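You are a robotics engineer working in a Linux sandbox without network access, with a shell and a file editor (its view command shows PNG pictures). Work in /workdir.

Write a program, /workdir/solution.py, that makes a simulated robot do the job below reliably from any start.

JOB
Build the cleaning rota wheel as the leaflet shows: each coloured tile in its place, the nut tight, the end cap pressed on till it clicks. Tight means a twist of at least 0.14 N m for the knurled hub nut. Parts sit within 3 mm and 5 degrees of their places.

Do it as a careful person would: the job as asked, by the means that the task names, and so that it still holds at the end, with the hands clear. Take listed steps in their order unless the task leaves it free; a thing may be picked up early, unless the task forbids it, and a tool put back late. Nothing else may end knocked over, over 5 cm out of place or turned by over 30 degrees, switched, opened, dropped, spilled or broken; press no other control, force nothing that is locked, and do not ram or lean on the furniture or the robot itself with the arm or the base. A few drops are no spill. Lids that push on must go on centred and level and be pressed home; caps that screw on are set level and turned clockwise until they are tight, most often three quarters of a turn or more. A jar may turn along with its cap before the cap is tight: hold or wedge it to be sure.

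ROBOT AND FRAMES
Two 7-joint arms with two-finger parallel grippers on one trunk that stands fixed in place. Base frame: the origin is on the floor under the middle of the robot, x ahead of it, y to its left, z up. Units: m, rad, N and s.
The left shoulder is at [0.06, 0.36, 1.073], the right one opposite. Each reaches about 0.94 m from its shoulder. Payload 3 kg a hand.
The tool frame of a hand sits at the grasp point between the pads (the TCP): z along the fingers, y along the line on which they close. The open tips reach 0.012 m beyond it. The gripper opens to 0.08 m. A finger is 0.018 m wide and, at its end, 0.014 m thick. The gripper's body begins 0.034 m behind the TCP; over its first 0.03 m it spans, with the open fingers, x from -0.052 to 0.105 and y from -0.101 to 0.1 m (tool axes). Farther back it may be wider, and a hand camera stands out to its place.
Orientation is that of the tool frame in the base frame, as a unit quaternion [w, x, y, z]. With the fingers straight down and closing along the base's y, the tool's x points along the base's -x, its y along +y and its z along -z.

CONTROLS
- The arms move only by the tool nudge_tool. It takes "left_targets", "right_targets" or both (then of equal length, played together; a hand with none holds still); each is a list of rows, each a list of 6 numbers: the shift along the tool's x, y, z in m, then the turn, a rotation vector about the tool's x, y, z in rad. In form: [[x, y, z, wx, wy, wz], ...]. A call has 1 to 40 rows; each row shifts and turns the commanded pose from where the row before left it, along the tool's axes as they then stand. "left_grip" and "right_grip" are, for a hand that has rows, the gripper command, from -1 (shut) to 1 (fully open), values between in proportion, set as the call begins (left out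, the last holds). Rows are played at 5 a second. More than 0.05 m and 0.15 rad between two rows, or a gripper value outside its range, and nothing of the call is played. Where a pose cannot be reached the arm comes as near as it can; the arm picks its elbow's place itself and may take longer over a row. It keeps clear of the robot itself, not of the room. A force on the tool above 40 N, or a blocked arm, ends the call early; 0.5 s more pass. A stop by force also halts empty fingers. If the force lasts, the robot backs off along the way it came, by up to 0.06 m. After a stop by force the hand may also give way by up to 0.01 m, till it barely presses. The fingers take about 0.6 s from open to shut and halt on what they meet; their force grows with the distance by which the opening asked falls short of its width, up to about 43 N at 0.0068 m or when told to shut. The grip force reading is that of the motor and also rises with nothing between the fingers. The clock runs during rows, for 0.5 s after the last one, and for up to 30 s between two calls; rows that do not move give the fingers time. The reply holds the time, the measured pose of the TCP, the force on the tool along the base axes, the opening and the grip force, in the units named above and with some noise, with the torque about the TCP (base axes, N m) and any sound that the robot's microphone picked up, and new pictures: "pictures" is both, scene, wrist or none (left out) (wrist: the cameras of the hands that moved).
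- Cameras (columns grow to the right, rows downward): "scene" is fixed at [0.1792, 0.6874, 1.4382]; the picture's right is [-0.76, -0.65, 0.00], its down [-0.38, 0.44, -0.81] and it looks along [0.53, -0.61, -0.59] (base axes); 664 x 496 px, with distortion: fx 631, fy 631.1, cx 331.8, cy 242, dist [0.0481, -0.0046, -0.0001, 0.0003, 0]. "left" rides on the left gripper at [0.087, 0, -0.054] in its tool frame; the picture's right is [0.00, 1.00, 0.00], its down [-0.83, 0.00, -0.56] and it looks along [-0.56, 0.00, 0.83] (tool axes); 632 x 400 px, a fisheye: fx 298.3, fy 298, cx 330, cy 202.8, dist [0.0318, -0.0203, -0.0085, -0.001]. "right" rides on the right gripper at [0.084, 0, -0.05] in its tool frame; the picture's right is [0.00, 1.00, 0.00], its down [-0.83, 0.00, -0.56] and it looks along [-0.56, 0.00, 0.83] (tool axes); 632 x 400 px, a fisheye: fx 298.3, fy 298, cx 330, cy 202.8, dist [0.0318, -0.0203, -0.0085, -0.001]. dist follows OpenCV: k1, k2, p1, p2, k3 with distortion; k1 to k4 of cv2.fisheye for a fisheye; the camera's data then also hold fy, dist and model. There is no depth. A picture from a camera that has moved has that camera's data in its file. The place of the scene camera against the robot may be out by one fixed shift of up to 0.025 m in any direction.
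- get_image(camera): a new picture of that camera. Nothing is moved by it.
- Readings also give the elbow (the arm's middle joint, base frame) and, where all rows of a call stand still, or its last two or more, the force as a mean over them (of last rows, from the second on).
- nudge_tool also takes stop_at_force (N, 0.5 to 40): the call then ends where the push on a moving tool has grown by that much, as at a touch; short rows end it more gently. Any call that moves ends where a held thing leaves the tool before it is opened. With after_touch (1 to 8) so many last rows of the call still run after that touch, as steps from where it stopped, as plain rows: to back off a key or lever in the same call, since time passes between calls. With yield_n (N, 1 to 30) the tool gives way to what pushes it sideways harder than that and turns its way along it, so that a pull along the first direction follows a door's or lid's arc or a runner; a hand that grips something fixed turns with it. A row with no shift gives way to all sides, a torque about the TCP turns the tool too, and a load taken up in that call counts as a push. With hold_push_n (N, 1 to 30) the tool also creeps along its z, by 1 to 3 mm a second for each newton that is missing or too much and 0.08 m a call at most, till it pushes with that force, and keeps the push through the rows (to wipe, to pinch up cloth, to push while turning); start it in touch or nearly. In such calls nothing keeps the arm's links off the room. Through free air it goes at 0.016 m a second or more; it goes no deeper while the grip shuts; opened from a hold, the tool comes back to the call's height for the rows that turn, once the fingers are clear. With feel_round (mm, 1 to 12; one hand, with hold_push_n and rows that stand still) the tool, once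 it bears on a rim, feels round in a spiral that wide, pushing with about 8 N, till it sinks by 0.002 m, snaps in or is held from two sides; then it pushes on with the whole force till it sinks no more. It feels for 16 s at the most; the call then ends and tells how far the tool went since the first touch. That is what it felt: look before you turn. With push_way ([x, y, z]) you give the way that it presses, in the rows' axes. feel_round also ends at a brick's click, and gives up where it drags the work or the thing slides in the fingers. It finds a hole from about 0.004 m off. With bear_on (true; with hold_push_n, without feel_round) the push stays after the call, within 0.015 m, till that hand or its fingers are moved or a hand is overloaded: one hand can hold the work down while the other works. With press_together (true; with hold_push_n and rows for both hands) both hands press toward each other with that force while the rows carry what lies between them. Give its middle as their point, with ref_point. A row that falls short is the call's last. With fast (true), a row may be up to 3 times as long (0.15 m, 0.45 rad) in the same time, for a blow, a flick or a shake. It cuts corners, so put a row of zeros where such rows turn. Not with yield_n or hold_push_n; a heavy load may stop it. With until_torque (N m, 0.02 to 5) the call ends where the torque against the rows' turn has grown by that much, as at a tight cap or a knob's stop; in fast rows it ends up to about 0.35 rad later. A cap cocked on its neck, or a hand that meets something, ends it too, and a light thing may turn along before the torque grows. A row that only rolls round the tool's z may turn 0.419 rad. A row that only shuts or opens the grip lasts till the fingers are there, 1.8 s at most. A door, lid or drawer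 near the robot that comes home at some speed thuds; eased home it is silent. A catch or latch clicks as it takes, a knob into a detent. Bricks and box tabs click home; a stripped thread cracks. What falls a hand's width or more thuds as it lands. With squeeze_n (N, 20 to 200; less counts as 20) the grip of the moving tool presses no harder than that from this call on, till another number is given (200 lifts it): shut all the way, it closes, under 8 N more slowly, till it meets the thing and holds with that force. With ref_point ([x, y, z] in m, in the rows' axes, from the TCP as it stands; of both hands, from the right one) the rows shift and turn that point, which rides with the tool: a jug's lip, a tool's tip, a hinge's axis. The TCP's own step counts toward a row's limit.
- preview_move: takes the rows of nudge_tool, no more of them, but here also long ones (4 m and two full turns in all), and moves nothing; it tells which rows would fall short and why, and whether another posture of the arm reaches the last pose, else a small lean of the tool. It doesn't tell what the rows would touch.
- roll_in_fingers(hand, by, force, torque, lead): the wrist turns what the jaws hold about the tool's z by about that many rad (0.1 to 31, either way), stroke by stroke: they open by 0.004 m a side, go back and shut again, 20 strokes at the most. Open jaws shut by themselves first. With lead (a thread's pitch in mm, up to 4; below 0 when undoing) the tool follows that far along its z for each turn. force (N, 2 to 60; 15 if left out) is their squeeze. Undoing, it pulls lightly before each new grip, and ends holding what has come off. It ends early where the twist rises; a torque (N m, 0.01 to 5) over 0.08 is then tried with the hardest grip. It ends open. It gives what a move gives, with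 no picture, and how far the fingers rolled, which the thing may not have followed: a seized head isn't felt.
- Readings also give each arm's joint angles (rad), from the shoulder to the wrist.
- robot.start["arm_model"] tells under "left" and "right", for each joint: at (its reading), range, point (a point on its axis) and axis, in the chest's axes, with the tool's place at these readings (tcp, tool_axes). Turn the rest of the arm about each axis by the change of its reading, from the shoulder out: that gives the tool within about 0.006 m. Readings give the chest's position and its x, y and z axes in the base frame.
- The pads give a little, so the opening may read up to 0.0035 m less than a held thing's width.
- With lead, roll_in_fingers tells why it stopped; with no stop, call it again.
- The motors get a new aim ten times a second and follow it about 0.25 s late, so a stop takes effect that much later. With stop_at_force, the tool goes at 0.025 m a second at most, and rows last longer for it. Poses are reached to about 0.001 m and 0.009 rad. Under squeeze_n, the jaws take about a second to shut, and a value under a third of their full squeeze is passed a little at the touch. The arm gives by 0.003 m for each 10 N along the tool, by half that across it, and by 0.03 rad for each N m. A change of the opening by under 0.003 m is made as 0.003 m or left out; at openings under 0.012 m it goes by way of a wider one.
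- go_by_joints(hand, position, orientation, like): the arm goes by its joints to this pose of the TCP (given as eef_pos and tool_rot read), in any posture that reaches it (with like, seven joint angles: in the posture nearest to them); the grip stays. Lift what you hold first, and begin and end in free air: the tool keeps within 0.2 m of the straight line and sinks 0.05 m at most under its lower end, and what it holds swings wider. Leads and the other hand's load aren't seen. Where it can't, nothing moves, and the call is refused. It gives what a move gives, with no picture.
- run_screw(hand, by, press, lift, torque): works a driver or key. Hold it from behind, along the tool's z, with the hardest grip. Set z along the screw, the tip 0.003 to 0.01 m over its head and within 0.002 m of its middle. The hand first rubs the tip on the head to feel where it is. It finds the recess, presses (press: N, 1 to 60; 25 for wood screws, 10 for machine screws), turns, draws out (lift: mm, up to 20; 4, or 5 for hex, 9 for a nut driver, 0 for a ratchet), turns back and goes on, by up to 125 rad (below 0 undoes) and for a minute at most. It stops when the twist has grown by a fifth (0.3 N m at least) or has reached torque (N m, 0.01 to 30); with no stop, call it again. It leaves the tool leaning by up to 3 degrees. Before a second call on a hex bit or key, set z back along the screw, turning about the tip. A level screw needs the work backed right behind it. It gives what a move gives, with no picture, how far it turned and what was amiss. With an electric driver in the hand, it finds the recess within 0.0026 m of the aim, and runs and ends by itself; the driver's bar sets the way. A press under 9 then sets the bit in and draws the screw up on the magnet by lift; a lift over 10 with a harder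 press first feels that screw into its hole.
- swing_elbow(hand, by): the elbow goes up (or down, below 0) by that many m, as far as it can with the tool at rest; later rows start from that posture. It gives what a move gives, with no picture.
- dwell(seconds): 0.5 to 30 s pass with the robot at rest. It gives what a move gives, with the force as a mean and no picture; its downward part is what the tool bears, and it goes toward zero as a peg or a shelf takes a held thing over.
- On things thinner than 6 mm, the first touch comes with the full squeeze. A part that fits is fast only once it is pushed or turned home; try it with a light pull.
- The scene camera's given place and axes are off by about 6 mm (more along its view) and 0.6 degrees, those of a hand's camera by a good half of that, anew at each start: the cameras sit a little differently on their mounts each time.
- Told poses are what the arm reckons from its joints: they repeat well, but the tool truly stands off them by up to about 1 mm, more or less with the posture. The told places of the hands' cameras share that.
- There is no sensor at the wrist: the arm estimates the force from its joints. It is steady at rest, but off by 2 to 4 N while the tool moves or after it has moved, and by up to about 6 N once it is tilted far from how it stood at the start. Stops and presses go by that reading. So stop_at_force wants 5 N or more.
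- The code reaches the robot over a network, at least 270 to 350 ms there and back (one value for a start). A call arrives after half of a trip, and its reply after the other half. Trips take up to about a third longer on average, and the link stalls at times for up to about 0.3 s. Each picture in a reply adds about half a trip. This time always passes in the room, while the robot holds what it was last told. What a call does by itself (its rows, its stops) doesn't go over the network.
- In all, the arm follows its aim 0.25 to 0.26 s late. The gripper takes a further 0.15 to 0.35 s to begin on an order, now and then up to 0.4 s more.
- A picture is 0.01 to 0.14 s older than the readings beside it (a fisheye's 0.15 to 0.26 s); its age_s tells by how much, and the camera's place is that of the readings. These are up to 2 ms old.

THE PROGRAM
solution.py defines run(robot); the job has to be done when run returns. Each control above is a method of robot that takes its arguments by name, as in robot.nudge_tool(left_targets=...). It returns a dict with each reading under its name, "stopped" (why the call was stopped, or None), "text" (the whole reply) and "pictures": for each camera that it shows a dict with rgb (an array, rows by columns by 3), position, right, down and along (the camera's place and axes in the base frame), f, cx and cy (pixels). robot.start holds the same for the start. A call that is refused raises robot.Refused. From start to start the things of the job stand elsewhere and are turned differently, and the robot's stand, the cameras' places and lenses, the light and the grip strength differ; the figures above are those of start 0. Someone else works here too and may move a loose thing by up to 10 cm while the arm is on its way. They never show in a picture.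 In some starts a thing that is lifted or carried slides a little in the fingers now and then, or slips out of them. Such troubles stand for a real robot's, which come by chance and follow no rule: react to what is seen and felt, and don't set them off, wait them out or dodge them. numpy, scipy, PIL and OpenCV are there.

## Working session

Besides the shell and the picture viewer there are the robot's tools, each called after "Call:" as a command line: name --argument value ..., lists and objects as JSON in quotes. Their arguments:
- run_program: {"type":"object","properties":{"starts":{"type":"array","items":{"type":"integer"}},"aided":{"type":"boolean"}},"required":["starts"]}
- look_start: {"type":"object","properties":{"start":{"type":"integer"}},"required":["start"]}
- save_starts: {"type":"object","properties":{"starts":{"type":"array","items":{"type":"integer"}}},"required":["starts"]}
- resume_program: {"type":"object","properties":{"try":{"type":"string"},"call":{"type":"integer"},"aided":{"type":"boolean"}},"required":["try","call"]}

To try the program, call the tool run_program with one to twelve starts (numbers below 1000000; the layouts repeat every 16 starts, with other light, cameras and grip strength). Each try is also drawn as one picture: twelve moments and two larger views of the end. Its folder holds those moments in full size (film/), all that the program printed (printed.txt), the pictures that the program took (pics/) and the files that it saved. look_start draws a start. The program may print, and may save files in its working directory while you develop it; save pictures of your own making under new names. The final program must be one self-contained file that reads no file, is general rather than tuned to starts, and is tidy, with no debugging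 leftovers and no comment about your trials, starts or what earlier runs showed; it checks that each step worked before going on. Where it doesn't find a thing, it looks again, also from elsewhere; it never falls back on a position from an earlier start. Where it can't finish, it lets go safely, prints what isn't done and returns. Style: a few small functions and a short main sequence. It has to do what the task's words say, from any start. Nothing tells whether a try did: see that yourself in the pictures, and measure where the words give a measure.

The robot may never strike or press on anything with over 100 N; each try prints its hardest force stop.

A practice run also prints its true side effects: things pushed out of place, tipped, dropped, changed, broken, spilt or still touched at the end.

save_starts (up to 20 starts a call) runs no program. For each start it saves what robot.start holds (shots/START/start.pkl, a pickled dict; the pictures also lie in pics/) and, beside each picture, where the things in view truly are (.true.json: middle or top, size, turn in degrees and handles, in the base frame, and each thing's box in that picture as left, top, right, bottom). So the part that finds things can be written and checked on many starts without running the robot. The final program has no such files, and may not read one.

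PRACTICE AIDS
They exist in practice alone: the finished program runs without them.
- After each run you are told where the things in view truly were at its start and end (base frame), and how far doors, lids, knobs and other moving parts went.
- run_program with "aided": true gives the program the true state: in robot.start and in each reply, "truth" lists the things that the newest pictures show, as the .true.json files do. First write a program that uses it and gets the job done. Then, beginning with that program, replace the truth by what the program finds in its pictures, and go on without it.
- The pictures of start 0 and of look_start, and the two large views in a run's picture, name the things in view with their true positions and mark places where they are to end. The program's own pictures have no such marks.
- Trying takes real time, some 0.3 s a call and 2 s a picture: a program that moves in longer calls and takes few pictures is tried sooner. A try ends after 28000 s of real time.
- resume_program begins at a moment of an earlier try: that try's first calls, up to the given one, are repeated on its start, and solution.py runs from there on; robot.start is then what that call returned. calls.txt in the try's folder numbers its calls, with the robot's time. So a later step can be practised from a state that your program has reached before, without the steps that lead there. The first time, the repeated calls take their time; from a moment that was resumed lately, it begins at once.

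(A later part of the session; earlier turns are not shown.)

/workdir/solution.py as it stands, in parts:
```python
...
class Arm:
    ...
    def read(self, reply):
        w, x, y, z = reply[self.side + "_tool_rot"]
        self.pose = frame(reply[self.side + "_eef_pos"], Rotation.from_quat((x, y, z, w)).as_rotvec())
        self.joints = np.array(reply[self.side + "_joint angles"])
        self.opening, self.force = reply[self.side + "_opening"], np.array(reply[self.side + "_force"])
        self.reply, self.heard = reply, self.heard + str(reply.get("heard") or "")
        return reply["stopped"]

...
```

```bash
cd /workdir && sed -n 560,1080p solution.py
```

```text
    if len(clear) < min(len(views), 2) or (part.domed and tilt(pose) > 50 * DEG):
        return pose if match > 0.3 else None
    _, view, best = max(clear, key=lambda each: each[0])
    middle = crossing(*np.array([(view.camera[:3, 3], part.middle(found)) for _, view, found in clear]).swapaxes(0, 1))
    return by_print(view, part, part.pose_about(middle, twist(best)[3:]))


def shows_bore(views, part, pose):
    """Whether the middle of a part's top is much darker than its rim."""
    rings = moved(pose, np.array([at_height(circle(radius, 12), part.height) for radius in (0.0015, 0.006)]))
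    middle, outer = np.transpose([view.colours(view.pixels(rings)).mean((1, 2)) for view in views])
    return np.median(middle / (outer + 1)) < 0.65


def read_print(view, part, pose):
    """How clearly the print on a round part's face shows, and the least angle by which it is turned from the pose."""
    count, bearing, width, radii, sign = part.marks
    rings = moved(pose, np.array([at_height(circle(radius, 360), part.face) for radius in radii]))
    shade = view.colours(view.pixels(rings)) @ (0.7, 0.3, 0) + 1
    ground = median_filter(shade, (1, 2 * width + 1), mode="wrap")
    ink = (sign * (shade / ground - 1) - 0.1).clip(0, 0.5) * view.shows(rings.reshape(-1, 3)).reshape(shade.shape)
    wave = np.mean(ink * np.exp(1j * count * (np.arange(360) * DEG - bearing)))
    return abs(wave), np.angle(wave) / count


def by_print(view, part, pose):
    """A part's pose, turned to match its print if it has any."""
    return pose @ frame(turn=(0, 0, read_print(view, part, pose)[1])) if part.marks else pose


def right_way_up(views, part, pose):
    """The cap and the disc have the same outline upside down, but the cap's bore is below and the disc's print on top."""
    if part.domed and tilt(pose) < 50 * DEG and shows_bore(views, part, pose):
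        return part.pose_about(part.middle(pose), (3.1, 0, 0))
    if part.marks is not WEEKS:
        return pose
    eyes = np.array([between(pose, view.camera)[:3, 3] for view in views])
    facing = eyes[:, 2] / np.linalg.norm(eyes, axis=1)
    best = np.abs(facing).argmax()
    over = pose @ frame((0, 0, part.height), (np.pi, 0, 0))
    seen, unseen = (pose, over) if facing[best] > 0 else (over, pose)
    return seen if read_print(views[best], part, seen)[0] > 0.02 else unseen
# ---------------------------------------------------------------- moving

FREE_AIR = TABLE + 0.19   # the fingertips clear everything on the table from here up


def in_free_air(waypoint):
    return np.r_[waypoint[:2], max(waypoint[2], FREE_AIR), waypoint[3:]]


class Chain:
    """An arm's kinematics, for many postures at once."""

    def __init__(self, model, chest, lane):
        self.lane = lane   # the span of y that is free for the elbow, the wrist and the hand
        self.zero, (self.low, self.high) = np.array(model["at"]), np.array(model["range"]).T
        self.points, self.axes = np.add(model["point"], chest), np.array(model["axis"])
        self.tcp, self.turn = np.add(model["tcp"], chest), np.array(model["tool_axes"]).T
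        self.mirror = np.sign(self.axes[0, 2])

    def forward(self, joints):
        turn, shift, points, axes = np.eye(3)[None], np.zeros((len(joints), 3)), [], []
        for point, axis, change in zip(self.points, self.axes, (joints - self.zero).T):
            points.append(turn @ point + shift)
            axes.append(np.broadcast_to(turn @ axis, shift.shape))
            turn = turn @ Rotation.from_rotvec(np.outer(change, axis)).as_matrix()
            shift = points[-1] - turn @ point
        return turn @ self.tcp + shift, turn @ self.turn, np.stack(points, 1), np.stack(axes, 1)

    def step(self, joints, goals, damping):
        """One least-motion step toward the goals; also the miss before it and the joints' places."""
        tcp, turn, points, axes = self.forward(joints)
        spin = Rotation.from_matrix(goals[:, :3, :3] @ turn.transpose(0, 2, 1)).as_rotvec()
        miss = np.c_[goals[:, :3, 3] - tcp, 0.3 * spin]
        slopes = np.concatenate([np.cross(axes, tcp[:, None] - points), 0.3 * axes], 2)
        change = (slopes @ np.linalg.solve(slopes.transpose(0, 2, 1) @ slopes + damping * np.eye(6), miss[..., None]))
        change = change[..., 0] / (np.abs(change).max(1) / 0.4).clip(1)
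        return (joints + change).clip(self.low, self.high), np.linalg.norm(miss, axis=1), points

    def postures(self, waypoints, wrist):
        """Elbow-up postures for the waypoints, begun from the angles `wrist` of the last joint."""
        reach = waypoints[:, :2] - self.points[0, :2]
        joints = np.tile([0, 0.7, 0, 1.5, 0, 0.9, 0], (len(waypoints), 1))
        joints[:, 0], joints[:, 6] = self.mirror * np.arctan2(reach[:, 1], reach[:, 0]), wrist
        for damping in [1e-2] * 8 + [1e-3] * 8 + [1e-4] * 4:
            joints = self.step(joints, tool_pose(waypoints), damping)[0]
        return joints

    def strain(self, joints, routes):
        """How near the arm comes to its limits and to the sides of its lane along routes; infinite if it cannot follow."""
        worst, joints = np.zeros(len(routes)), joints.copy()
        for leg in range(routes.shape[1] - 1):
            change = routes[:, leg + 1] - routes[:, leg]
            for share in np.linspace(0, 1, int(np.abs(change / np.repeat((0.05, 0.25), 3)).max()) + 2)[1:]:
                live = np.flatnonzero(np.isfinite(worst))
                if len(live):
                    goals = tool_pose(routes[live, leg] + share * change[live])
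                    for _ in range(3):
                        joints[live], miss, points = self.step(joints[live], goals, 1e-4)
                    worst[live] = np.maximum(worst[live], self.unease(joints[live], miss, points))
        return worst

    def unease(self, joints, miss, points):
        room = np.minimum(joints - self.low, self.high - joints).min(1)
        stretch = np.linalg.norm(points[:, 5] - points[:, 0], axis=1)
        aside = np.minimum(points[:, 3:, 1] - self.lane[0], self.lane[1] - points[:, 3:, 1]).min(1)
        cost = (((0.35 - room) / 0.15).clip(0) ** 2 + ((stretch - 0.69) / 0.012).clip(0) ** 2
                + ((0.045 - aside) / 0.02).clip(0) ** 2 + joints[:, 2] ** 2 + 0.2 * joints[:, 4] ** 2)
        able = (miss < 0.002) & (room > 0.1) & (stretch < 0.716) & (aside > 0) & (joints[:, 3] > 0.5)
        return np.where(able, cost, np.inf)

    def rate(self, routes):
        """For each route the best posture to begin it in, and its strain."""
        if not routes:
            return [], []
        routes = np.array(routes, float)
        begins = np.array([self.postures(routes[:, 0], wrist) for wrist in (-2.6, -0.8, 1.0)])
        strains = np.array([self.strain(joints, routes) for joints in begins])
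        return begins[strains.argmin(0), np.arange(len(routes))], strains.min(0)


class Arm:
    """One arm with its gripper and camera."""

    def __init__(self, robot, side):
        self.robot, self.side = robot, side
        lane, home = ((-0.13, 0.75), (0.42, 0.52)) if side == "left" else ((TABLE_Y[0] + 0.125, 0.28), (0.4, -0.36))
        self.chain = Chain(robot.start["arm_model"][side], robot.start["chest position"], lane)
        self.shoulder = self.chain.points[0]
        self.home = np.array([*home, TABLE + 0.3, np.pi, 0, 0])
        self.mount_error, self.parked, self.heard = np.eye(4), False, ""
        self.read(robot.start)

    def read(self, reply):
        w, x, y, z = reply[self.side + "_tool_rot"]
        self.pose = frame(reply[self.side + "_eef_pos"], Rotation.from_quat((x, y, z, w)).as_rotvec())
        self.joints = np.array(reply[self.side + "_joint angles"])
        self.opening, self.force = reply[self.side + "_opening"], np.array(reply[self.side + "_force"])
        self.reply, self.heard = reply, self.heard + str(reply.get("heard") or "")
        return reply["stopped"]

    def call(self, control, **arguments):
        """Uses one of the robot's controls. Returns why it stopped early, if it did."""
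        try:
            return self.read(getattr(self.robot, control)(**arguments))
        except self.robot.Refused as refusal:
            raise Trouble(f"the {self.side} arm refused a move ({refusal})") from None

    def bearing(self, point):
        """The heading from the shoulder to a point."""
        return np.arctan2(point[1] - self.shoulder[1], point[0] - self.shoulder[0])

    def span(self, pose):
        """How far from the shoulder a pose lies, seen from above."""
        return np.linalg.norm(pose[:2, 3] - self.shoulder[:2])

    def nudge(self, rows, opening=None, **options):
        if opening is not None:
            options[self.side + "_grip"] = float(np.clip(opening / 0.04 - 1, -1, 1))
        options[self.side + "_targets"] = np.array(rows, float).tolist()
        return self.call("nudge_tool", **options)

    def grip(self, opening):
        return self.nudge(np.zeros((1, 6)), opening)

    def look(self):
        self.nudge(np.zeros((1, 6)), pictures="wrist")
        return View(self.reply["pictures"][self.side], self)

    def through(self, poses, **options):
        """Moves the tool through poses that lie near each other. Returns why it stopped early, if it did."""
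        for first in range(0, len(poses), 40):
            some = [self.pose, *poses[first:first + 40]]
            stopped = self.nudge([twist(between(a, b)) for a, b in zip(some, some[1:])], **options)
            if stopped:
                return stopped
        return None

    def move(self, goal, step=0.025, **options):
        change = twist(between(self.pose, goal))
        count = int(max(np.linalg.norm(change[:3]) / step, np.linalg.norm(change[3:]) / 0.1)) + 1
        return self.through([self.pose @ frame(*(change * (i + 1) / count).reshape(2, 3)) for i in range(count)],
                            **options)

    def follow(self, route):
        poses = tool_pose(filled_in(route, 0.025))
        if not near(self.pose, poses[0], 0.01, 0.03):
            self.move(poses[0], 0.01)
        return self.through(poses[1:])

    def settle(self, goal, point):
        """Goes to a pose until a point that rides with the tool is there, as far as the joints' grain allows."""
        for attempt in range(5):
            stopped = self.move(goal, 0.01, stop_at_force=10)
            miss = moved(self.pose, point) - moved(goal, point)
            if stopped or np.linalg.norm(miss[:2]) < 0.0004 + 0.0001 * attempt:
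                return stopped
        return None

    def feel_down(self):
        """Feels round for the way on, and sinks as far as it leads."""
        self.nudge(np.zeros((3, 6)), hold_push_n=5, feel_round=2, push_way=(-self.pose[2, :3]).tolist())

    def rise(self, height):
        if self.pose[2, 3] < height - 0.002:
            self.move(raised(self.pose, height - self.pose[2, 3]))

    def posture(self, waypoint):
        """The joint angles above a waypoint from which the arm gets down to it, or None."""
        (joints,), (strain,) = self.chain.rate([[in_free_air(waypoint), waypoint]])
        return joints if np.isfinite(strain) else None

    def travel(self, waypoint, joints=None):
        """Takes the empty hand to a waypoint by way of free air. False if it cannot get there."""
        above, joints = in_free_air(waypoint), self.posture(waypoint) if joints is None else joints
        if joints is None:
            return False
        self.rise(FREE_AIR)
        x, y, z, w = Rotation.from_matrix(tool_pose(above)[:3, :3]).as_quat().tolist()
        try:
            stopped = self.call("go_by_joints", hand=self.side, position=above[:3].tolist(),
                                orientation=[w, x, y, z], like=joints.tolist())
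        except Trouble:
            return False
        self.parked = False
        return not stopped and (above[2] == waypoint[2] or not self.move(tool_pose(waypoint)))

    def park(self):
        if not self.parked:
            self.parked = self.travel(self.home)


# ---------------------------------------------------------------- the bench

class Bench:
    """The arms, and what is known of the things on the table."""

    def __init__(self, robot):
        self.arms = [Arm(robot, "left"), Arm(robot, "right")]
        self.base, self.leaflet, self.kit = make_base(), make_leaflet(), make_kit()
        self.stand, self.facing = NEAR, 0.0   # where the base's post stood at first, and the base's heading then
        self.handled = None                   # the part that a hand went for last
        self.tight = self.clicked = False

    def use(self, arm):
        for other in self.arms:
            if other is not arm:
                other.park()
        return arm

    def place(self, part):
        return self.base.pose @ part.seat

    def stands_at(self, goal):
        return np.linalg.norm(self.base.pose[:2, 3] - goal) < 0.02

    def loose(self):
        return [part for part in self.kit.values() if not part.done]

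    def missing(self):
        return [part for part in self.loose() if part.pose is None]

    def others(self, part):
        """The other things whose poses are known, with these poses."""
        things = [thing for thing in (self.base, self.leaflet, *self.kit.values()) if thing is not part]
        poses = [self.place(thing) if thing.done else thing.pose for thing in things]
        return [(thing, pose) for thing, pose in zip(things, poses) if pose is not None]

    def covers(self, part):
        """The solids that can hide a part."""
        return [planes for thing, pose in self.others(part) for planes in placed(pose, thing.solids)]

    def obstacles(self, part, post=True):
        points = np.vstack([moved(pose, thing.points) for thing, pose in self.others(part)])
        return points if post else points[np.linalg.norm(points[:, :2] - self.base.pose[:2, 3], axis=1) > 0.005]

    def ground(self, part, pose, scale, post=False):
        """The height of what lies under a part's outline, drawn to a scale."""
        points = self.obstacles(part, post)
        under = distance(placed(levelled(pose), [prism(part.outline * scale, -1, 1)]), points) < 0
        return points[under, 2].max(initial=TABLE)

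    def could_rest(self, part, pose):
        """Whether a pose is neither sunk into something nor in the air."""
        low, high = self.ground(part, pose, 0.4), self.ground(part, pose, 1 + 0.008 / part.radius, post=True)
        return low - 0.008 < pose[2, 3] < high + 0.008

    def lane(self, goal):
        """Points all over the stretch of table that the base crosses when its post goes to a goal."""
        plate = moved(self.base.pose, surface(self.base.outline, 0, 0.01))
        return np.vstack([plate + np.r_[goal - self.base.pose[:2, 3], 0] * share for share in (0.4, 1)])


def overhead(point, aim, height, lean=35 * DEG):
    """The waypoint from which the hand's camera, at that height, looks at a point on the table."""
    axes = tool_pose([0, 0, 0, aim, lean, 0])[:3, :3]
    sight = axes @ (-0.56, 0, 0.83)
    return np.r_[(point[0], point[1], TABLE) + sight * height / sight[2] - axes @ (0.086, 0, -0.052), aim, lean, 0]


def sides(arm, point):
    """The aims and leans with which an arm looks at a point from different sides."""
    across = -90 * DEG * np.sign(arm.shoulder[1])
    ahead = [(arm.bearing(point) + turn * DEG, 40 * DEG) for turn in (0, -45, 45)]
    return (np.pi, 0), (across, 0), (across, 30 * DEG), ahead[0], (-across, 0), *ahead[1:]


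def spot_base(bench, arm, waypoint):
    """Looks for the base from a waypoint. Returns the picture and the base's pose in the camera's frame, or None."""
    if arm.travel(waypoint):
        view = arm.look()
        for guess in base_guesses(view, bench.base):
            pose, share = fit(view, bench.base, guess, ANYHOW, search=0.012)
            if share > 0.6:
                bench.base.pose = pose
                return view, between(view.camera, pose)
    return None


def sight_base(bench, arm):
    """Finds the base, and then takes sightings of it from several sides."""
    for point, (aim, lean) in itertools.product(((0.69, 0.05), (0.72, 0.15), (0.72, -0.05)), ((np.pi, 0), (0, 35 * DEG))):
        if spot_base(bench, arm, overhead(point, aim, 0.32, lean)):
            break
    if bench.base.pose is None:
        raise Trouble("the rota base was not found")
    post = bench.base.pose[:3, 3]
    waypoints = [overhead(post - back * toward(arm.bearing(post)), aim, 0.23, lean)
                 for (aim, lean), back in zip(sides(arm, post), (0, 0.04, 0.02, 0, 0.06))]
    return list(filter(None, (spot_base(bench, arm, waypoint) for waypoint in waypoints)))


def calibrate(bench, arm):
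    """Finds how the camera truly sits on the hand: in the way that makes all sightings of the base agree."""
    def misses(values):
        error, stand = frame(values[:3], values[3:6]), frame(values[6:9], (0, 0, values[9]))
        rows = [twist(between(stand, view.told @ error @ seen)) / np.repeat((0.0005, 0.002), 3)
                for view, seen in sightings]
        return np.r_[np.ravel(rows), values[:6] / np.repeat((0.006, 0.01), 3), (values[8] - TABLE) / 0.0004]

    for _ in range(3):
        sightings = sight_base(bench, bench.use(arm))
        if len(sightings) >= 3:
            last = sightings[-1][0].told @ sightings[-1][1]
            result = least_squares(misses, np.r_[np.zeros(6), last[:2, 3], TABLE, heading(last)], x_scale=1e-3)
            if np.abs(result.fun).max() < 5:
                arm.mount_error = frame(result.x[:3], result.x[3:6])
                bench.base.pose = frame(result.x[6:9], (0, 0, result.x[9]))
                return
    raise Trouble(f"the {arm.side} camera could not be calibrated")


def measure_base(bench, view, solids=()):
    """Updates the base's pose from a picture; False if the base is not where it was."""
    pose, share = fit(view, bench.base, bench.base.pose, (0.002, 0.002, 0.001, 0.002, 0.002, 0.02),
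                      [*bench.covers(bench.base), *solids], search=0.004)
    if share > 0.5:
        bench.base.pose = pose
    return share > 0.5


def find_base(bench, view):
    """Updates the base's pose from a picture, wherever it stands; False if it is not seen."""
    if measure_base(bench, view):
        return True
    base, known = bench.base, bench.base.pose
    for guess in base_guesses(view, base):
        base.pose = guess   # the parts that are in place go with it
        base.pose = fit(view, base, guess, ON_TABLE, bench.covers(base), search=0.012)[0]
        if measure_base(bench, view):
            return True
    base.pose = known
    return False


def look_round(bench, part):
    """Pictures of a part from several sides."""
    middle, points, views = part.middle(part.pose), bench.obstacles(part), []
    for arm in sorted(bench.arms, key=lambda arm: arm.span(part.pose)):
        for aim, lean in sides(arm, middle) if len(views) < 3 else ():
            waypoint = lifted(overhead(middle, aim, 0.22, lean), middle[2] - TABLE)
            if len(views) < 5 and clearance(hand_solids(0.08), [waypoint], points) > 0.012:
                if arm.posture(waypoint) is not None and bench.use(arm).travel(waypoint):
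                    views.append(arm.look())
    return views


def rough_pose(bench, views, part):
    """The level pose, on top of anything, that the pictures bear out best; None if none will do."""
    solids, poses = bench.covers(part), []
    for pose in candidates(views, part, solids):
        if not any(near(pose, other, 0.004, 0.1) for other in poses) and bench.could_rest(part, pose):
            poses.append(pose)
    scores = [evidence(views, part, pose, solids) for pose in poses]
    return poses[np.argmax(scores)] if max(scores, default=0) > 0.15 else None


def examine(bench, part):
    """Learns how a part lies that is roughly found: it may rest or lean on something, or have tipped over."""
    views = look_round(bench, part)
    pose = exact_pose(views, part, part.pose, bench.covers(part)) if views else None
    if pose is not None and is_level(pose):
        gap = pose[2, 3] - bench.ground(part, pose, 0.9)
        pose = raised(pose, -gap if abs(gap) < 0.004 else 0)
    part.pose = None if pose is None else right_way_up(views, part, pose)


def survey(bench, doubtful=None):
    """Looks over the table, from one place after another, until the base and the loose parts are found."""
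    base_found, views = False, []
    for part in bench.loose():
        part.pose = None
    for x, y in (0.75, 0.04), (0.75, -0.2), (0.75, 0.28), (0.62, 0.38), (0.85, 0.35), (0.82, -0.25), (0.62, -0.3):
        arm = bench.use(bench.arms[y < 0])
        if not arm.travel(overhead((x, y), 0, 0.36)):
            continue
        views.append(arm.look())
        if len(views) == 1 or bench.leaflet.pose is None:
            bench.leaflet.pose = next(guesses(views[-1], bench.leaflet, []), bench.leaflet.pose)
        base_found = base_found or find_base(bench, views[-1])
        for part in sorted(bench.loose(), key=lambda part: -part.radius):
            if part.pose is None or not bench.could_rest(part, part.pose):
                pose, share = search(views[-1], part, bench.covers(part))
                part.pose = by_print(views[-1], part, pose) if share > FOUND and bench.could_rest(part, pose) else None
        if base_found and not bench.missing():
            break
    for part in bench.loose():
        if part.pose is None or part is doubtful:
            part.pose = rough_pose(bench, views, part) if part.pose is None else part.pose
            if part.pose is not None:
                examine(bench, part)


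# ---------------------------------------------------------------- planning

def is_level(pose):
    return tilt(pose) < 5 * DEG


def face_down(part):
    return bool(part.marks and tilt(part.pose) > 145 * DEG)


def lying(part):
    """The pose in which a part is taken to lie: tilted no more than one move of the hand can put right."""
    if is_level(part.pose):
        return levelled(part.pose)
    hinge = np.cross(part.pose[:3, 2], (0, 0, 1))
    excess = frame(turn=hinge / np.linalg.norm(hinge) * max(tilt(part.pose) - 70 * DEG, 0))
    return part.pose_about(part.middle(part.pose), twist(excess @ part.pose)[3:])


def grasps(part, seating):
    """Ways to hold a part: (cost, aim and lean in the part's frame, how far the TCP stands back from its middle)."""
    if part.is_tile:
        stances = ((30, 0.016), (25, 0.016), (20, 0.022), (35, 0.01)) if seating else \
            ((15, 0), (0, 0), (30, 0.004), (15, 0.022), (0, -0.022))
        return [(rank * 0.4, side * 90 * DEG, lean * DEG, back)
                for side in (-1, 1) for rank, (lean, back) in enumerate(stances)]
    leans, shifts = ((40, 35, 45) if seating else (30, 15, 40, 48)), [0]
    if not is_level(part.pose):
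        leans, shifts = (60, 63) if face_down(part) else (15, 30, 0, 40, 48, -12, -22), (0, -0.005, 0.005)
    return [(rank * 0.5 + abs(shift) * 200, aim * DEG, lean * DEG, 0.007 * np.sin(lean * DEG) + shift)
            for aim in range(0, 360, 15) for rank, lean in enumerate(leans) for shift in shifts]


def holding(part, pose, aim, lean, back):
    """The waypoint at which the fingers hold a part that has this pose; the hand rolls only a little with it."""
    tips = 0.012 * np.cos(lean) + 0.009 * abs(np.sin(lean))
    waypoint = as_waypoint(pose @ tool_pose(np.r_[(0, 0, part.grip_from + tips) - back * toward(aim), aim, lean, 0]))
    return np.r_[waypoint[:5], np.clip(waypoint[5], -14 * DEG, 14 * DEG)]


def lifted(waypoint, height):
    return waypoint + (0, 0, height, 0, 0, 0)


def clearance(solids, waypoints, points):
    """The least distance from solids that ride with the tool to the points."""
    least = 0.02
    for pose in map(tool_pose, waypoints):
        close = points[(np.linalg.norm(points - pose[:3, 3], axis=1) < 0.17) & (points[:, 2] > pose[2, 3] - 0.05)]
        if len(close):
            least = min(least, distance(solids, moved(np.linalg.inv(pose), close)).min())
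    return least


class Plan:
    """How an arm takes a part and carries it, turning it, to above its seat or a spot on the table."""

    def __init__(self, arm, part, grasp, start, goal, turn, seating):
        self.arm, self.part, self.grasp, self.seating = arm, part, grasp, seating
        self.start, self.take = start, holding(part, start, *grasp[1:])
        self.goal = frame(goal[:3, 3], (0, 0, self.take[3] + turn - grasp[1]))
        self.put = holding(part, self.goal, *grasp[1:])
        self.put[3] = self.take[3] + turn
        self.hover = TABLE + POST + 0.012 - goal[2, 3] if seating and not part.is_tile else 0.03
        self.cost = grasp[0] + 0.2 * abs(turn) + 3 * abs(self.take[5])
        self.opening, self.joints, self.lift = 0.08, None, 0.04

    def route(self):
        """Low over the table, then up and on to the seat with the hand trailing; a ring comes in from its own side."""
        side = np.copysign(1, toward(self.put[3] + 90 * DEG) @ (self.take - self.put)[:3])
        way = self.put[3] + side * (180 if self.part.is_tile else 120) * DEG
        before = self.put + np.r_[0.11 * self.seating * toward(way), 0, 0, 0]
        carry = TABLE + self.lift - self.goal[2, 3]
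        rise, high = max(TABLE + self.lift - self.start[2, 3], 0.03), max(carry, self.hover)
        return [self.take, lifted(self.take, rise), lifted(before, carry),
                lifted(before, high), lifted(self.put, high), lifted(self.put, self.hover)]

    def room_to_grip(self, points):
        """How wide the fingers may open round the part, and a cost for how near they come to things."""
        descent = [lifted(self.take, height) for height in (0, 0.01, 0.025)]
        beside = points[points[:, 2] > hand_bottom(self.take, self.part.width) - 0.0005]
        for margin in 0.016, 0.011, 0.007:
            room = clearance(hand_solids(self.part.width + margin), descent, beside)
            if room > margin / 4:
                break
        cost = (max(0.008 - room, 0) / 0.003) ** 2 + (0.016 - margin) * 200 if room > 0.001 else np.inf
        return self.part.width + margin, cost
```

```bash
cd /workdir && sed -n 1080,1570p solution.py
```

```text
        return self.part.width + margin, cost

    def room_to_carry(self, points):
        """Chooses the lowest carrying height that clears everything, and returns a cost for it."""
        part, tall = self.part, points[points[:, 2] > TABLE + 0.03] if self.seating else points
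        if (part.is_tile or not self.seating) and clearance(hand_solids(part.width + 0.01), [self.put], tall) < 0.004:
            return np.inf
        load = hand_solids(part.width) + placed(between(tool_pose(self.take), self.start), part.solids)
        for self.lift in (0.04, 0.07, POST + 0.02)[face_down(part):]:
            way = filled_in(self.route()[1:-1], 0.015, 0.15)
            if clearance(load, way, points[points[:, 2] > TABLE + self.lift - 0.012]) > 0.005:
                return (self.lift - 0.04) * 35
        return np.inf


def turns(arm, part, grasp, start, goal, seating):
    """By how much the hand may turn on its way with a part that it holds like this."""
    take = holding(part, start, *grasp[1:])
    askew = abs(tool_pose(take)[:3, 1] @ start[:3, 2])
    if askew > (0.35 if part.is_tile else 0.1) or hand_bottom(take, part.width + 0.016) < TABLE + 0.0005:
        return []
    if part.is_tile or (part.marks and seating):
        turn = wrapped(heading(goal) + grasp[1] - take[3])
        return [turn, turn - np.sign(turn) * 2 * np.pi][:1 + (abs(turn) > 150 * DEG)]
    if not is_level(start):
        return [0, wrapped(arm.bearing(goal[:3, 3]) - take[3])]
    if abs(wrapped(take[3] - arm.bearing(start[:3, 3]))) > 100 * DEG:
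        return []
    return [0] if part.marks else [wrapped(arm.bearing(goal[:3, 3]) + off * DEG - take[3]) for off in (-35, 0, 35)]


def reachable_plans(bench, part, legs, seating):
    """The plans for legs (start, goal, cost) that an arm can follow, cheapest first."""
    found = []
    for arm in bench.arms:
        plans = [(Plan(arm, part, grasp, start, goal, turn, seating), cost)
                 for start, goal, cost in legs if max(arm.span(start), arm.span(goal)) < 0.93
                 for grasp in grasps(part, seating) for turn in turns(arm, part, grasp, start, goal, seating)]
        routes = [[lifted(plan.take, 0.15), *plan.route(), plan.put] for plan, _ in plans]
        for (plan, cost), joints, strain in zip(plans, *arm.chain.rate(routes)):
            plan.joints, plan.cost = joints, plan.cost + cost + strain
            found.append(plan)
    return sorted((plan for plan in found if np.isfinite(plan.cost)), key=lambda plan: plan.cost)


def clearest(bench, part, plans):
    """The cheapest of the plans once the things in their way are counted."""
    best, least, points, grips = None, np.inf, bench.obstacles(part), {}
    for plan in itertools.takewhile(lambda plan: plan.cost < least, plans):
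        if plan.grasp not in grips:
            grips[plan.grasp] = plan.room_to_grip(points)
        plan.opening, cost = grips[plan.grasp]
        plan.cost += cost
        plan.cost += plan.room_to_carry(points) if plan.cost < least else 0
        if plan.cost < least:
            best, least = plan, plan.cost
    return best


def free_spots(bench, part, keep_clear=()):
    """Poses near the robot in which a part would lie clear of the other things and of the base's lane."""
    taken = np.r_[bench.obstacles(part), bench.lane(NEAR), bench.lane(bench.stand), *keep_clear][:, :2]
    places = [(x, y) for x in np.arange(0.53 + part.radius, 0.76, 0.04) for y in np.arange(-0.34, 0.48, 0.04)]
    places = [place for place in places if np.linalg.norm(taken - place, axis=1).min() > part.radius + 0.015]
    chosen = []
    for place in sorted(places, key=lambda place: np.hypot(place[0] - 0.55, place[1] - bench.base.pose[1, 3])):
        if all(np.hypot(*np.subtract(place, other)) > 0.07 for other in chosen):
            chosen.append(place)
    headings = np.arange(0, 360, 30) * DEG if part.is_tile else [heading(part.pose)]
    return [frame((*place, TABLE), (0, 0, angle)) for place in chosen[:8] for angle in headings]


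def plan_aside(bench, part, keep_clear=()):
    """A plan that lays a part out of the way. One that lies on its face is stood on its edge, whichever way round."""
    spots = free_spots(bench, part, keep_clear)
    if face_down(part):
        starts = [part.pose_about(part.middle(part.pose), 90 * DEG * toward(way * DEG)) for way in range(0, 360, 30)]
    else:
        starts, spots = [lying(part)], spots if part.is_tile else spots[:4]
    return clearest(bench, part, reachable_plans(bench, part, list(itertools.product(starts, spots, [0])), False))


def best_plan(bench, part):
    """A plan that seats the part, or else one that lays it where the arms can get it to its seat."""
    start, seat = lying(part), bench.place(part)
    direct = clearest(bench, part, reachable_plans(bench, part, [(start, seat, 0)], True))
    if direct and direct.cost < 2.5 + 4 * len(part.stopovers):
        return direct
    spots = [spot for spot in free_spots(bench, part) if not any(near(spot, old, 0.03, 0.8) for old in part.stopovers)]
    onward = {}
    for plan in reachable_plans(bench, part, [(spot, seat, 2) for spot in spots], True):
        onward.setdefault(id(plan.start), (start, plan.start, plan.cost))
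    relay = clearest(bench, part, reachable_plans(bench, part, list(onward.values())[:24 if part.is_tile else 3], False))
    return min(filter(None, (direct, relay)), key=lambda plan: plan.cost, default=None)


# ---------------------------------------------------------------- handling

def holds(arm, part):
    return abs(arm.opening - part.width + 0.0015) < 0.003


def look_closely(bench, plan):
    """Takes the open hand to above a part and looks at it. False if it lies otherwise than planned."""
    arm, part = bench.use(plan.arm), plan.part
    if not arm.travel(lifted(plan.take, 0.05), plan.joints):
        raise Trouble(f"the {arm.side} hand did not get to the {part.name}")
    arm.grip(plan.opening)
    if not is_level(part.pose):
        return True
    view = arm.look()
    pose, share = fit(view, part, part.pose, ON_TABLE, bench.covers(part))
    if share < CONFIRMED:
        raise Trouble(f"the {part.name} is not where it was")
    part.pose = by_print(view, part, pose)
    return is_level(part.pose) and near(plan.start, part.pose, 0.007, 10 * DEG)


def pick(plan):
    """Grips the part. Returns its pose in the tool's frame."""
    arm, part = plan.arm, plan.part
    take = holding(part, lying(part), *plan.grasp[1:]) if is_level(part.pose) else plan.take
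    plan.take = np.r_[take[:3], plan.take[3] + wrapped(take[3] - plan.take[3]), take[4:]]
    arm.move(tool_pose(lifted(take, 0.022)))
    if arm.move(tool_pose(take), 0.005, stop_at_force=9) and arm.pose[2, 3] > take[2] + 0.004:
        raise Trouble(f"the fingers met something beside the {part.name}")
    arm.grip(0)
    if not holds(arm, part):
        raise Trouble(f"the fingers missed the {part.name}")
    held = between(arm.pose, part.pose)
    held[1, 3] = 0
    return held


def measure_held(view, part, held):
    """The pose of a held part in the tool's frame, as a picture shows it: it may have slid or turned."""
    if not holds(view.arm, part):
        raise Trouble(f"the {part.name} slipped out of the fingers")
    for scale in 1, 2.5:
        pose, share = fit(view, part, view.tool @ held, np.multiply(IN_HAND, scale), about=view.tool, search=0.004 * scale)
        if share > CONFIRMED and near(view.tool @ held, pose, 0.008, 8 * DEG):
            return between(view.tool, by_print(view, part, pose))
    raise Trouble(f"the {part.name} slid in the fingers")


def line_up(bench, plan, held):
    """The tool's pose that seats the held part, by a fresh picture of part and base, and the part's place in it."""
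    arm, part = plan.arm, plan.part
    view = arm.look()
    held = measure_held(view, part, held)
    if not measure_base(bench, view, placed(view.tool @ held, part.solids)):
        raise Trouble("the base is not where it was")
    seat = bench.place(part)
    turn = heading(seat if part.is_tile or part.marks else view.tool @ held)
    return frame(seat[:3, 3], (0, 0, turn)) @ np.linalg.inv(held), held[:3, 3]


def insert(bench, plan, held):
    """Lowers a tile into its pocket or a ring onto the post; where it catches, tries again a little to one side."""
    arm, part = plan.arm, plan.part
    entry = (RIB if part.is_tile else POST) - part.seat[2, 3]
    for attempt in range(9):
        goal, middle = line_up(bench, plan, held)
        goal = frame(0.0006 * np.sqrt(attempt) * toward(2.4 * attempt)) @ goal
        if not arm.settle(raised(goal, entry + 0.003), middle):
            arm.move(raised(goal, entry - 0.006), 0.002, stop_at_force=6)
            if arm.pose[2, 3] > goal[2, 3] + entry - 0.0035 and not part.is_tile and attempt % 2:
                arm.feel_down()
            if arm.pose[2, 3] < goal[2, 3] + entry - 0.0035:
                return goal
        arm.move(raised(arm.pose, 0.012 + 0.013 * part.is_tile))
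    raise Trouble(f"the {part.name} did not go into its place")


def lower_ring(bench, plan, goal):
    """Guides a ring down the post, past its shoulder, as far as the hand has room."""
    arm, points = plan.arm, bench.obstacles(plan.part, post=False)
    solids = hand_solids(plan.part.width + 0.009)
    for height in np.arange(0.0005, arm.pose[2, 3] - goal[2, 3], 0.001):
        if distance(solids, moved(np.linalg.inv(raised(goal, height)), points)).min() > 0.001:
            arm.move(raised(goal, height), 0.004, stop_at_force=8)
            for _ in range(2):
                if arm.pose[2, 3] > goal[2, 3] + height + 0.005 and holds(arm, plan.part):
                    arm.feel_down()
            return


def let_go(arm, part):
    arm.grip(max(part.width + 0.009, arm.opening))
    arm.move(raised(arm.pose, 0.045))


def put_back(plan):
    """Returns what the hand still holds to where it was taken, by the way it came."""
    arm, way = plan.arm, filled_in(plan.route())
    if holds(arm, plan.part):
        reached = np.linalg.norm(way[:, :3] - arm.pose[:3, 3], axis=1).argmin()
        if reached > 1:
            arm.follow(way[reached:0:-1])
        arm.move(tool_pose(plan.take), 0.004, stop_at_force=6)
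    let_go(arm, plan.part)


def check_put(bench, plan):
    """Looks how a part lies that has been let go."""
    view, part = plan.arm.look(), plan.part
    if plan.seating:
        part.pose = bench.place(part)
        measure_base(bench, view)
    expected = bench.place(part) if plan.seating else plan.goal
    pose, share = fit(view, part, expected, ANYHOW if plan.seating else ON_TABLE, bench.covers(part))
    part.pose = by_print(view, part, pose)
    if share < CONFIRMED:
        raise Trouble(f"the {part.name} is not where it was put")
    if not plan.seating:
        part.stopovers.append(part.pose)
    if not is_level(plan.start):
        examine(bench, part)


def square_up(bench, plan):
    """Takes hold again of a printed ring that has come down turned on the post, and turns it into line."""
    arm, part = plan.arm, plan.part
    for _ in range(3):
        seat = bench.place(part)
        askew = heading(between(seat, part.pose))
        if abs(askew) < 2.2 * DEG or not in_place(bench, part):
            return
        if not arm.move(tool_pose(lifted(holding(part, seat, *plan.grasp[1:]), 0.001)), 0.005, stop_at_force=8):
            arm.grip(0)
            arm.move(seat @ frame((0, 0, 0.001), (0, 0, -askew)) @ between(seat, arm.pose), stop_at_force=10)
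        let_go(arm, part)
        check_put(bench, plan)


def carry(bench, plan):
    """Carries out a plan. Afterwards the part's pose is known again."""
    arm, part, bench.handled = plan.arm, plan.part, plan.part
    if not look_closely(bench, plan):
        return
    try:
        held = pick(plan)
        if arm.follow(plan.route()):
            raise Trouble(f"the {part.name} " + ("met something" if holds(arm, part) else "slipped out") + " on its way")
        if plan.seating:
            goal = insert(bench, plan, held)
            if not part.is_tile:
                lower_ring(bench, plan, goal)
        elif holds(arm, part):
            arm.move(tool_pose(plan.put), 0.005, stop_at_force=7)
    except Trouble:
        put_back(plan)
        raise
    let_go(arm, part)
    check_put(bench, plan)
    if plan.seating and part.marks:
        square_up(bench, plan)


def in_place(bench, part):
    if part.pose is None:
        return False
    off = between(bench.place(part), part.pose)
    if part.is_tile:
        proud = moved(off, at_height(part.outline, 0))[:, 2].max()
        return np.linalg.norm(off[:2, 3]) < 0.0023 and abs(heading(off)) < 3.5 * DEG and proud < 0.0042
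    depth = max(0.004, 9e-5 / part.radius)   # a picture tells a ring's height by its size, so coarsely for a small one
    return np.linalg.norm(off[:2, 3]) < 0.0025 and abs(off[2, 3]) < depth and tilt(off) < 5 * DEG


def approach(bench, options):
    """Takes a hand to above the start of the easiest of the options (arm, route). Returns that option."""
    rated = []
    for arm in bench.arms:
        routes = [route for owner, route in options if owner is arm]
        joints, strains = arm.chain.rate([[lifted(route[0], 0.09), *route] for route in routes])
        rated += [(strain + 3 * route[0][4] + arm.parked, arm, route, posture)
                  for route, posture, strain in zip(routes, joints, strains) if np.isfinite(strain)]
    for _, arm, route, posture in sorted(rated, key=lambda option: option[0])[:3]:
        if bench.use(arm).travel(lifted(route[0], 0.03), posture):
            return arm, route
    raise Trouble("no hand can get there")


def over_post(bench, height, leans=(0,)):
    """Takes a hand to above the post and measures the base anew. Returns the arm and its waypoint at that height."""
    post = bench.base.pose[:3, 3]
    arm, (end,) = approach(bench, [(arm, [np.r_[post[:2], TABLE + height, arm.bearing(post) + aim * DEG, lean * DEG, 0]])
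                                   for arm in bench.arms for lean in leans
                                   for aim in ((-15, 15) if lean else (135, 180, 225))])
    arm.grip(0.046)
    if not measure_base(bench, arm.look()):
        raise Trouble("the base is not where it was")
    return arm, np.r_[bench.base.pose[:2, 3], end[2:]]


def slide_base(bench, goal):
    """Slides the base over the table by the top of its post, keeping it to its first heading."""
    arm, grasp = over_post(bench, POST + 0.004, (0, 35))
    turn = np.clip(bench.facing - heading(bench.base.pose), -12 * DEG, 12 * DEG)
    if not arm.move(tool_pose(grasp), 0.005, stop_at_force=9):
        arm.grip(0)
        if arm.opening > 0.004:
            arm.move(tool_pose(np.r_[goal, grasp[2:] + (0, turn, 0, 0)]), 0.005, stop_at_force=25)
            bench.base.pose[:2, 3] = arm.pose[:2, 3]
    arm.grip(0.03)
    arm.move(raised(arm.pose, 0.03))
    if not find_base(bench, arm.look()):
        raise Trouble("the base did not slide as it should")


def in_lane(bench, goal):
    """The loose parts that the base would run into on its way to a goal."""
    lane = bench.lane(goal)
    return [part for part in bench.loose() if part.pose is not None
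            and distance(placed(part.pose, [prism(part.outline, -0.02, part.height)]), lane).min() < 0.005]


def way_out(bench, part):
    """The shift that gives a part most room without driving it against anything; none if it has most where it is."""
    points, corners = bench.obstacles(part), moved(part.pose, part.corners)
    points, footprint = points[points[:, 2] > corners[:, 2].min() + 0.003], [prism(corners[:, :2], 0, 2)]
    present = distance(footprint, points).min()
    options = [(min(present, 0.035) + 0.001, np.zeros(3))]
    for way in map(toward, np.arange(0, 360, 15) * DEG):
        for length in np.arange(0.01, 0.13, 0.01):
            room, (x, y, _) = distance(footprint, points - length * way).min(), corners.mean(0) + length * way
            if room < min(present, 0.004) - 0.001 or x < TABLE_X[0] + part.radius + 0.02 or not -0.38 < y < 0.5:
                break
            options.append((min(room, 0.035) - 0.05 * length - 0.2 * length * way[0] * (x > 0.7), length * way))
    return max(options, key=lambda option: option[0])[1]


def touches(arm, part):
    """Waypoints at which the fingertips touch a part's top: in the middle, or as near the arm as will not tip it."""
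    middle, bearing = part.middle(part.pose), arm.bearing(part.pose[:3, 3])
    back = max(np.ptp(part.outline[:, 0]) / 2 - 0.7 * part.face - 0.003, 0)
    spots = [(middle, part.height, aim * DEG, lean) for aim in range(0, 360, 30) for lean in (0, 20, 35, 55)]
    spots += [(middle - (back + 0.003) * toward(bearing), part.face, bearing + aim * DEG, 46) for aim in (-15, 0, 15)]
    return [lifted(np.r_[spot, aim, lean * DEG, 0], top - part.height / 2 + 0.014) for spot, top, aim, lean in spots]


def drag(bench, part, shift):
    """Drags a part with the shut fingertips pressed on its top."""
    points = bench.obstacles(part)
    options = [(arm, [touch, touch + np.r_[shift, 0, 0, 0]]) for arm in bench.arms for touch in touches(arm, part)]
    arm, (touch, _) = approach(bench, [(arm, route) for arm, route in options if clearance(
        hand_solids(0), filled_in([lifted(route[0], 0.04), *route]), points) > 0.001])
    arm.grip(0)
    if arm.move(tool_pose(lifted(touch, -0.012)), 0.003, stop_at_force=6):
        arm.move(frame(shift) @ arm.pose, 0.003, hold_push_n=6, push_way=(-arm.pose[2, :3]).tolist())
    arm.move(raised(arm.pose, 0.03))


def make_way(bench, part):
    """Lays the nearest neighbour of a part aside."""
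    around = [other for other in bench.loose() if other is not part and other.pose is not None]
    gaps = [distance(placed(other.pose, other.solids), moved(part.pose, part.points)).min() for other in around]
    for gap, other in sorted(zip(gaps, around), key=lambda pair: pair[0]):
        plan = gap < 0.05 and plan_aside(bench, other, [moved(part.pose, part.points * 2)])
        if plan:
            return carry(bench, plan)
    raise Trouble(f"no hand can get at the {part.name}")


def set_aside(bench, part):
    """Lays a part flat on a free spot, or does what lets a hand get at it."""
    plan, bench.handled = plan_aside(bench, part), part
    if plan:
        return carry(bench, plan)
    rides, shift = part.pose[2, 3] > TABLE + PLATE - 0.002, way_out(bench, part)
    if rides and not bench.stands_at(NEAR) and set(in_lane(bench, NEAR)) <= {part}:
        slide_base(bench, NEAR)
    elif shift.any():
        drag(bench, part, shift)
    else:
        return make_way(bench, part)
    survey(bench, part)


# ---------------------------------------------------------------- the job

def persist(bench, step, *arguments):
    """Repeats a step until it reports success; after trouble, everything is looked at anew."""
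    troubles = 0
    for _ in range(25):
        try:
            if step(bench, *arguments):
                return
        except Trouble as trouble:
            troubles += 1
            if troubles > 7:
                raise
            print(f"{trouble}; looking again")
            survey(bench, bench.handled)
    raise Trouble("the work makes no headway")


def move_base(bench, goal):
    """One move toward having the base's post at a goal; True when it is there."""
    if not bench.stands_at(goal):
        blocking = in_lane(bench, goal)
        if blocking:
            set_aside(bench, blocking[0])
        else:
            slide_base(bench, goal)
    return bench.stands_at(goal)


def mount(bench, part):
    """One move toward having the part in its place; True when it is there."""
    if part.pose is None:
        raise Trouble(f"the {part.name} is not to be seen")
    if not in_place(bench, part):
        plan = best_plan(bench, part) if is_level(part.pose) else None
        if plan and (plan.cost < 6 or bench.stands_at(NEAR)):
            carry(bench, plan)
        elif bench.stands_at(NEAR) or not is_level(part.pose) or part.pose[2, 3] > TABLE + 0.005:
            set_aside(bench, part)
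        else:
            move_base(bench, NEAR)
    part.done = in_place(bench, part)
    return part.done


def tighten(bench):
    """Runs the nut down the thread; True when the twist has twice reached the torque with the nut on the collar."""
    nut = bench.kit["nut"]
    arm, grasp = over_post(bench, nut.seat[2, 3] + 0.0145)
    if arm.move(tool_pose(grasp), 0.005, stop_at_force=9):
        raise Trouble("the fingers met something beside the nut")
    arm.settle(tool_pose(grasp), np.zeros(3))
    stalls = 0
    while stalls < 2 and (stalls or arm.pose[2, 3] > TABLE + NUT_TIGHT + 0.011):
        stopped = arm.call("roll_in_fingers", hand=arm.side, by=15, force=15, lead=PITCH, torque=TORQUE)
        if stopped and "torque" not in stopped:
            break
        stalls = stalls + 1 if stopped else 0
    let_go(arm, nut)
    view = arm.look()
    find_base(bench, view)
    pose, share = fit(view, nut, bench.base.pose @ frame((0, 0, NUT_TIGHT + 0.002)), ON_POST)
    height = between(bench.base.pose, pose)[2, 3] if share > CONFIRMED else NUT_LOOSE
    nut.seat = frame((0, 0, np.clip(height, NUT_TIGHT, NUT_LOOSE)))
    bench.tight = stalls == 2 and height < NUT_TIGHT + 0.003
    return bench.tight


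def press_cap(bench):
    """Sets the cap on and presses it with the shut fingertips; True when its click has been heard."""
    cap = bench.kit["cap"]
    if not cap.done and not mount(bench, cap):
        return False
    arm, touch = over_post(bench, cap.seat[2, 3] + cap.height + 0.0135)
    arm.grip(0)
    arm.settle(tool_pose(lifted(touch, 0.012)), np.zeros(3))
    for force in 15, 28:
        arm.move(tool_pose(lifted(touch, -0.025)), 0.003, stop_at_force=force)
        bench.clicked = any(word in each.heard for each in bench.arms for word in ("snap", "click"))
        arm.move(tool_pose(lifted(touch, 0.012)), 0.005)
        if bench.clicked:
            return True
    let_go(arm, cap)
    cap.done = fit(arm.look(), cap, bench.place(cap), ON_POST)[1] > CONFIRMED
    raise Trouble("the cap did not click")


def assemble(bench):
    for arm in bench.arms[::-1]:
        calibrate(bench, arm)
    survey(bench)
    bench.stand, bench.facing = bench.base.pose[:2, 3].copy(), heading(bench.base.pose)
    for part in list(bench.kit.values())[:-1]:
        persist(bench, mount, part)
    persist(bench, tighten)
    persist(bench, move_base, np.minimum(bench.stand, (FARTHEST, 1)))
    for arm in bench.arms:
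        arm.heard = ""
    persist(bench, press_cap)


def run(robot):
    bench = Bench(robot)
    try:
        assemble(bench)
    except Trouble as trouble:
        undone = [f"{part.name} not in place" for part in bench.loose()]
        undone += ["nut not tight"] * (not bench.tight) + ["cap not clicked on"] * (not bench.clicked)
        print(f"Stopped because {trouble}. Not done: {', '.join(undone)}.")
    for arm in bench.arms:
        arm.park()
```

```bash
cd /workdir && cat dev/build.sh && tail -c 200 dev/p2_vision.py | cat -A | tail -4 && printf '\n\n' >> dev/p2_vision.py && dev/build.sh final && grep -n -B4 -A2 -- '^# -----' solution.py | head -90 && python3 -c "import ast;ast.parse(open('solution.py').read())" && md5sum solution.py && mkdir -p dev/old/w9 && cp dev/p[1-4]_*.py dev/old/w9/
```

```text
#!/bin/bash
cd /workdir
cat dev/p1_model.py dev/p2_vision.py dev/p3_arm.py dev/p4_job.py > dev/main.py
if [ "$1" = final ]; then cp dev/main.py solution.py; else cat dev/main.py dev/hook.py $@ > solution.py; fi
python3 -m py_compile solution.py
r = pose @ frame((0, 0, part.height), (np.pi, 0, 0))$
    seen, unseen = (pose, over) if facing[best] > 0 else (over, pose)$
    return seen if read_print(views[best], part, seen)[0] > 0.02 else unseen$
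27-class Trouble(Exception):
28-    """A step did not work."""
29-
30-
31:# ---------------------------------------------------------------- geometry
32-
33-def frame(shift=(0, 0, 0), turn=(0, 0, 0)):
--
180-    corners = np.vstack([at_height(outline, end) for outline, _, end in hand_shapes(opening)])
181-    return moved(tool_pose(waypoint), corners)[:, 2].min()
182-
183-
184:# ---------------------------------------------------------------- the kit
185-
186-# Print that repeats round a part: how often, the bearing of one mark, the most degrees that it spans, its radii,
--
290-        nut=make_ring("hub nut", "black", [(0.0159, 0.016)], NUT_LOOSE),
291-        cap=make_cap())
292-
293-
294:# ---------------------------------------------------------------- seeing
295-
296-class View:
--
600-    seen, unseen = (pose, over) if facing[best] > 0 else (over, pose)
601-    return seen if read_print(views[best], part, seen)[0] > 0.02 else unseen
602-
603-
604:# ---------------------------------------------------------------- moving
605-
606-FREE_AIR = TABLE + 0.19   # the fingertips clear everything on the table from here up
--
791-        if not self.parked:
792-            self.parked = self.travel(self.home)
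793-
794-
795:# ---------------------------------------------------------------- the bench
796-
797-class Bench:
--
992-            if part.pose is not None:
993-                examine(bench, part)
994-
995-
996:# ---------------------------------------------------------------- planning
997-
998-def is_level(pose):
--
1174-    relay = clearest(bench, part, reachable_plans(bench, part, list(onward.values())[:24 if part.is_tile else 3], False))
1175-    return min(filter(None, (direct, relay)), key=lambda plan: plan.cost, default=None)
1176-
1177-
1178:# ---------------------------------------------------------------- handling
1179-
1180-def holds(arm, part):
--
1458-        return make_way(bench, part)
1459-    survey(bench, part)
1460-
1461-
1462:# ---------------------------------------------------------------- the job
1463-
1464-def persist(bench, step, *arguments):
f954141b1132b8439acc25dd36aff754  solution.py
```

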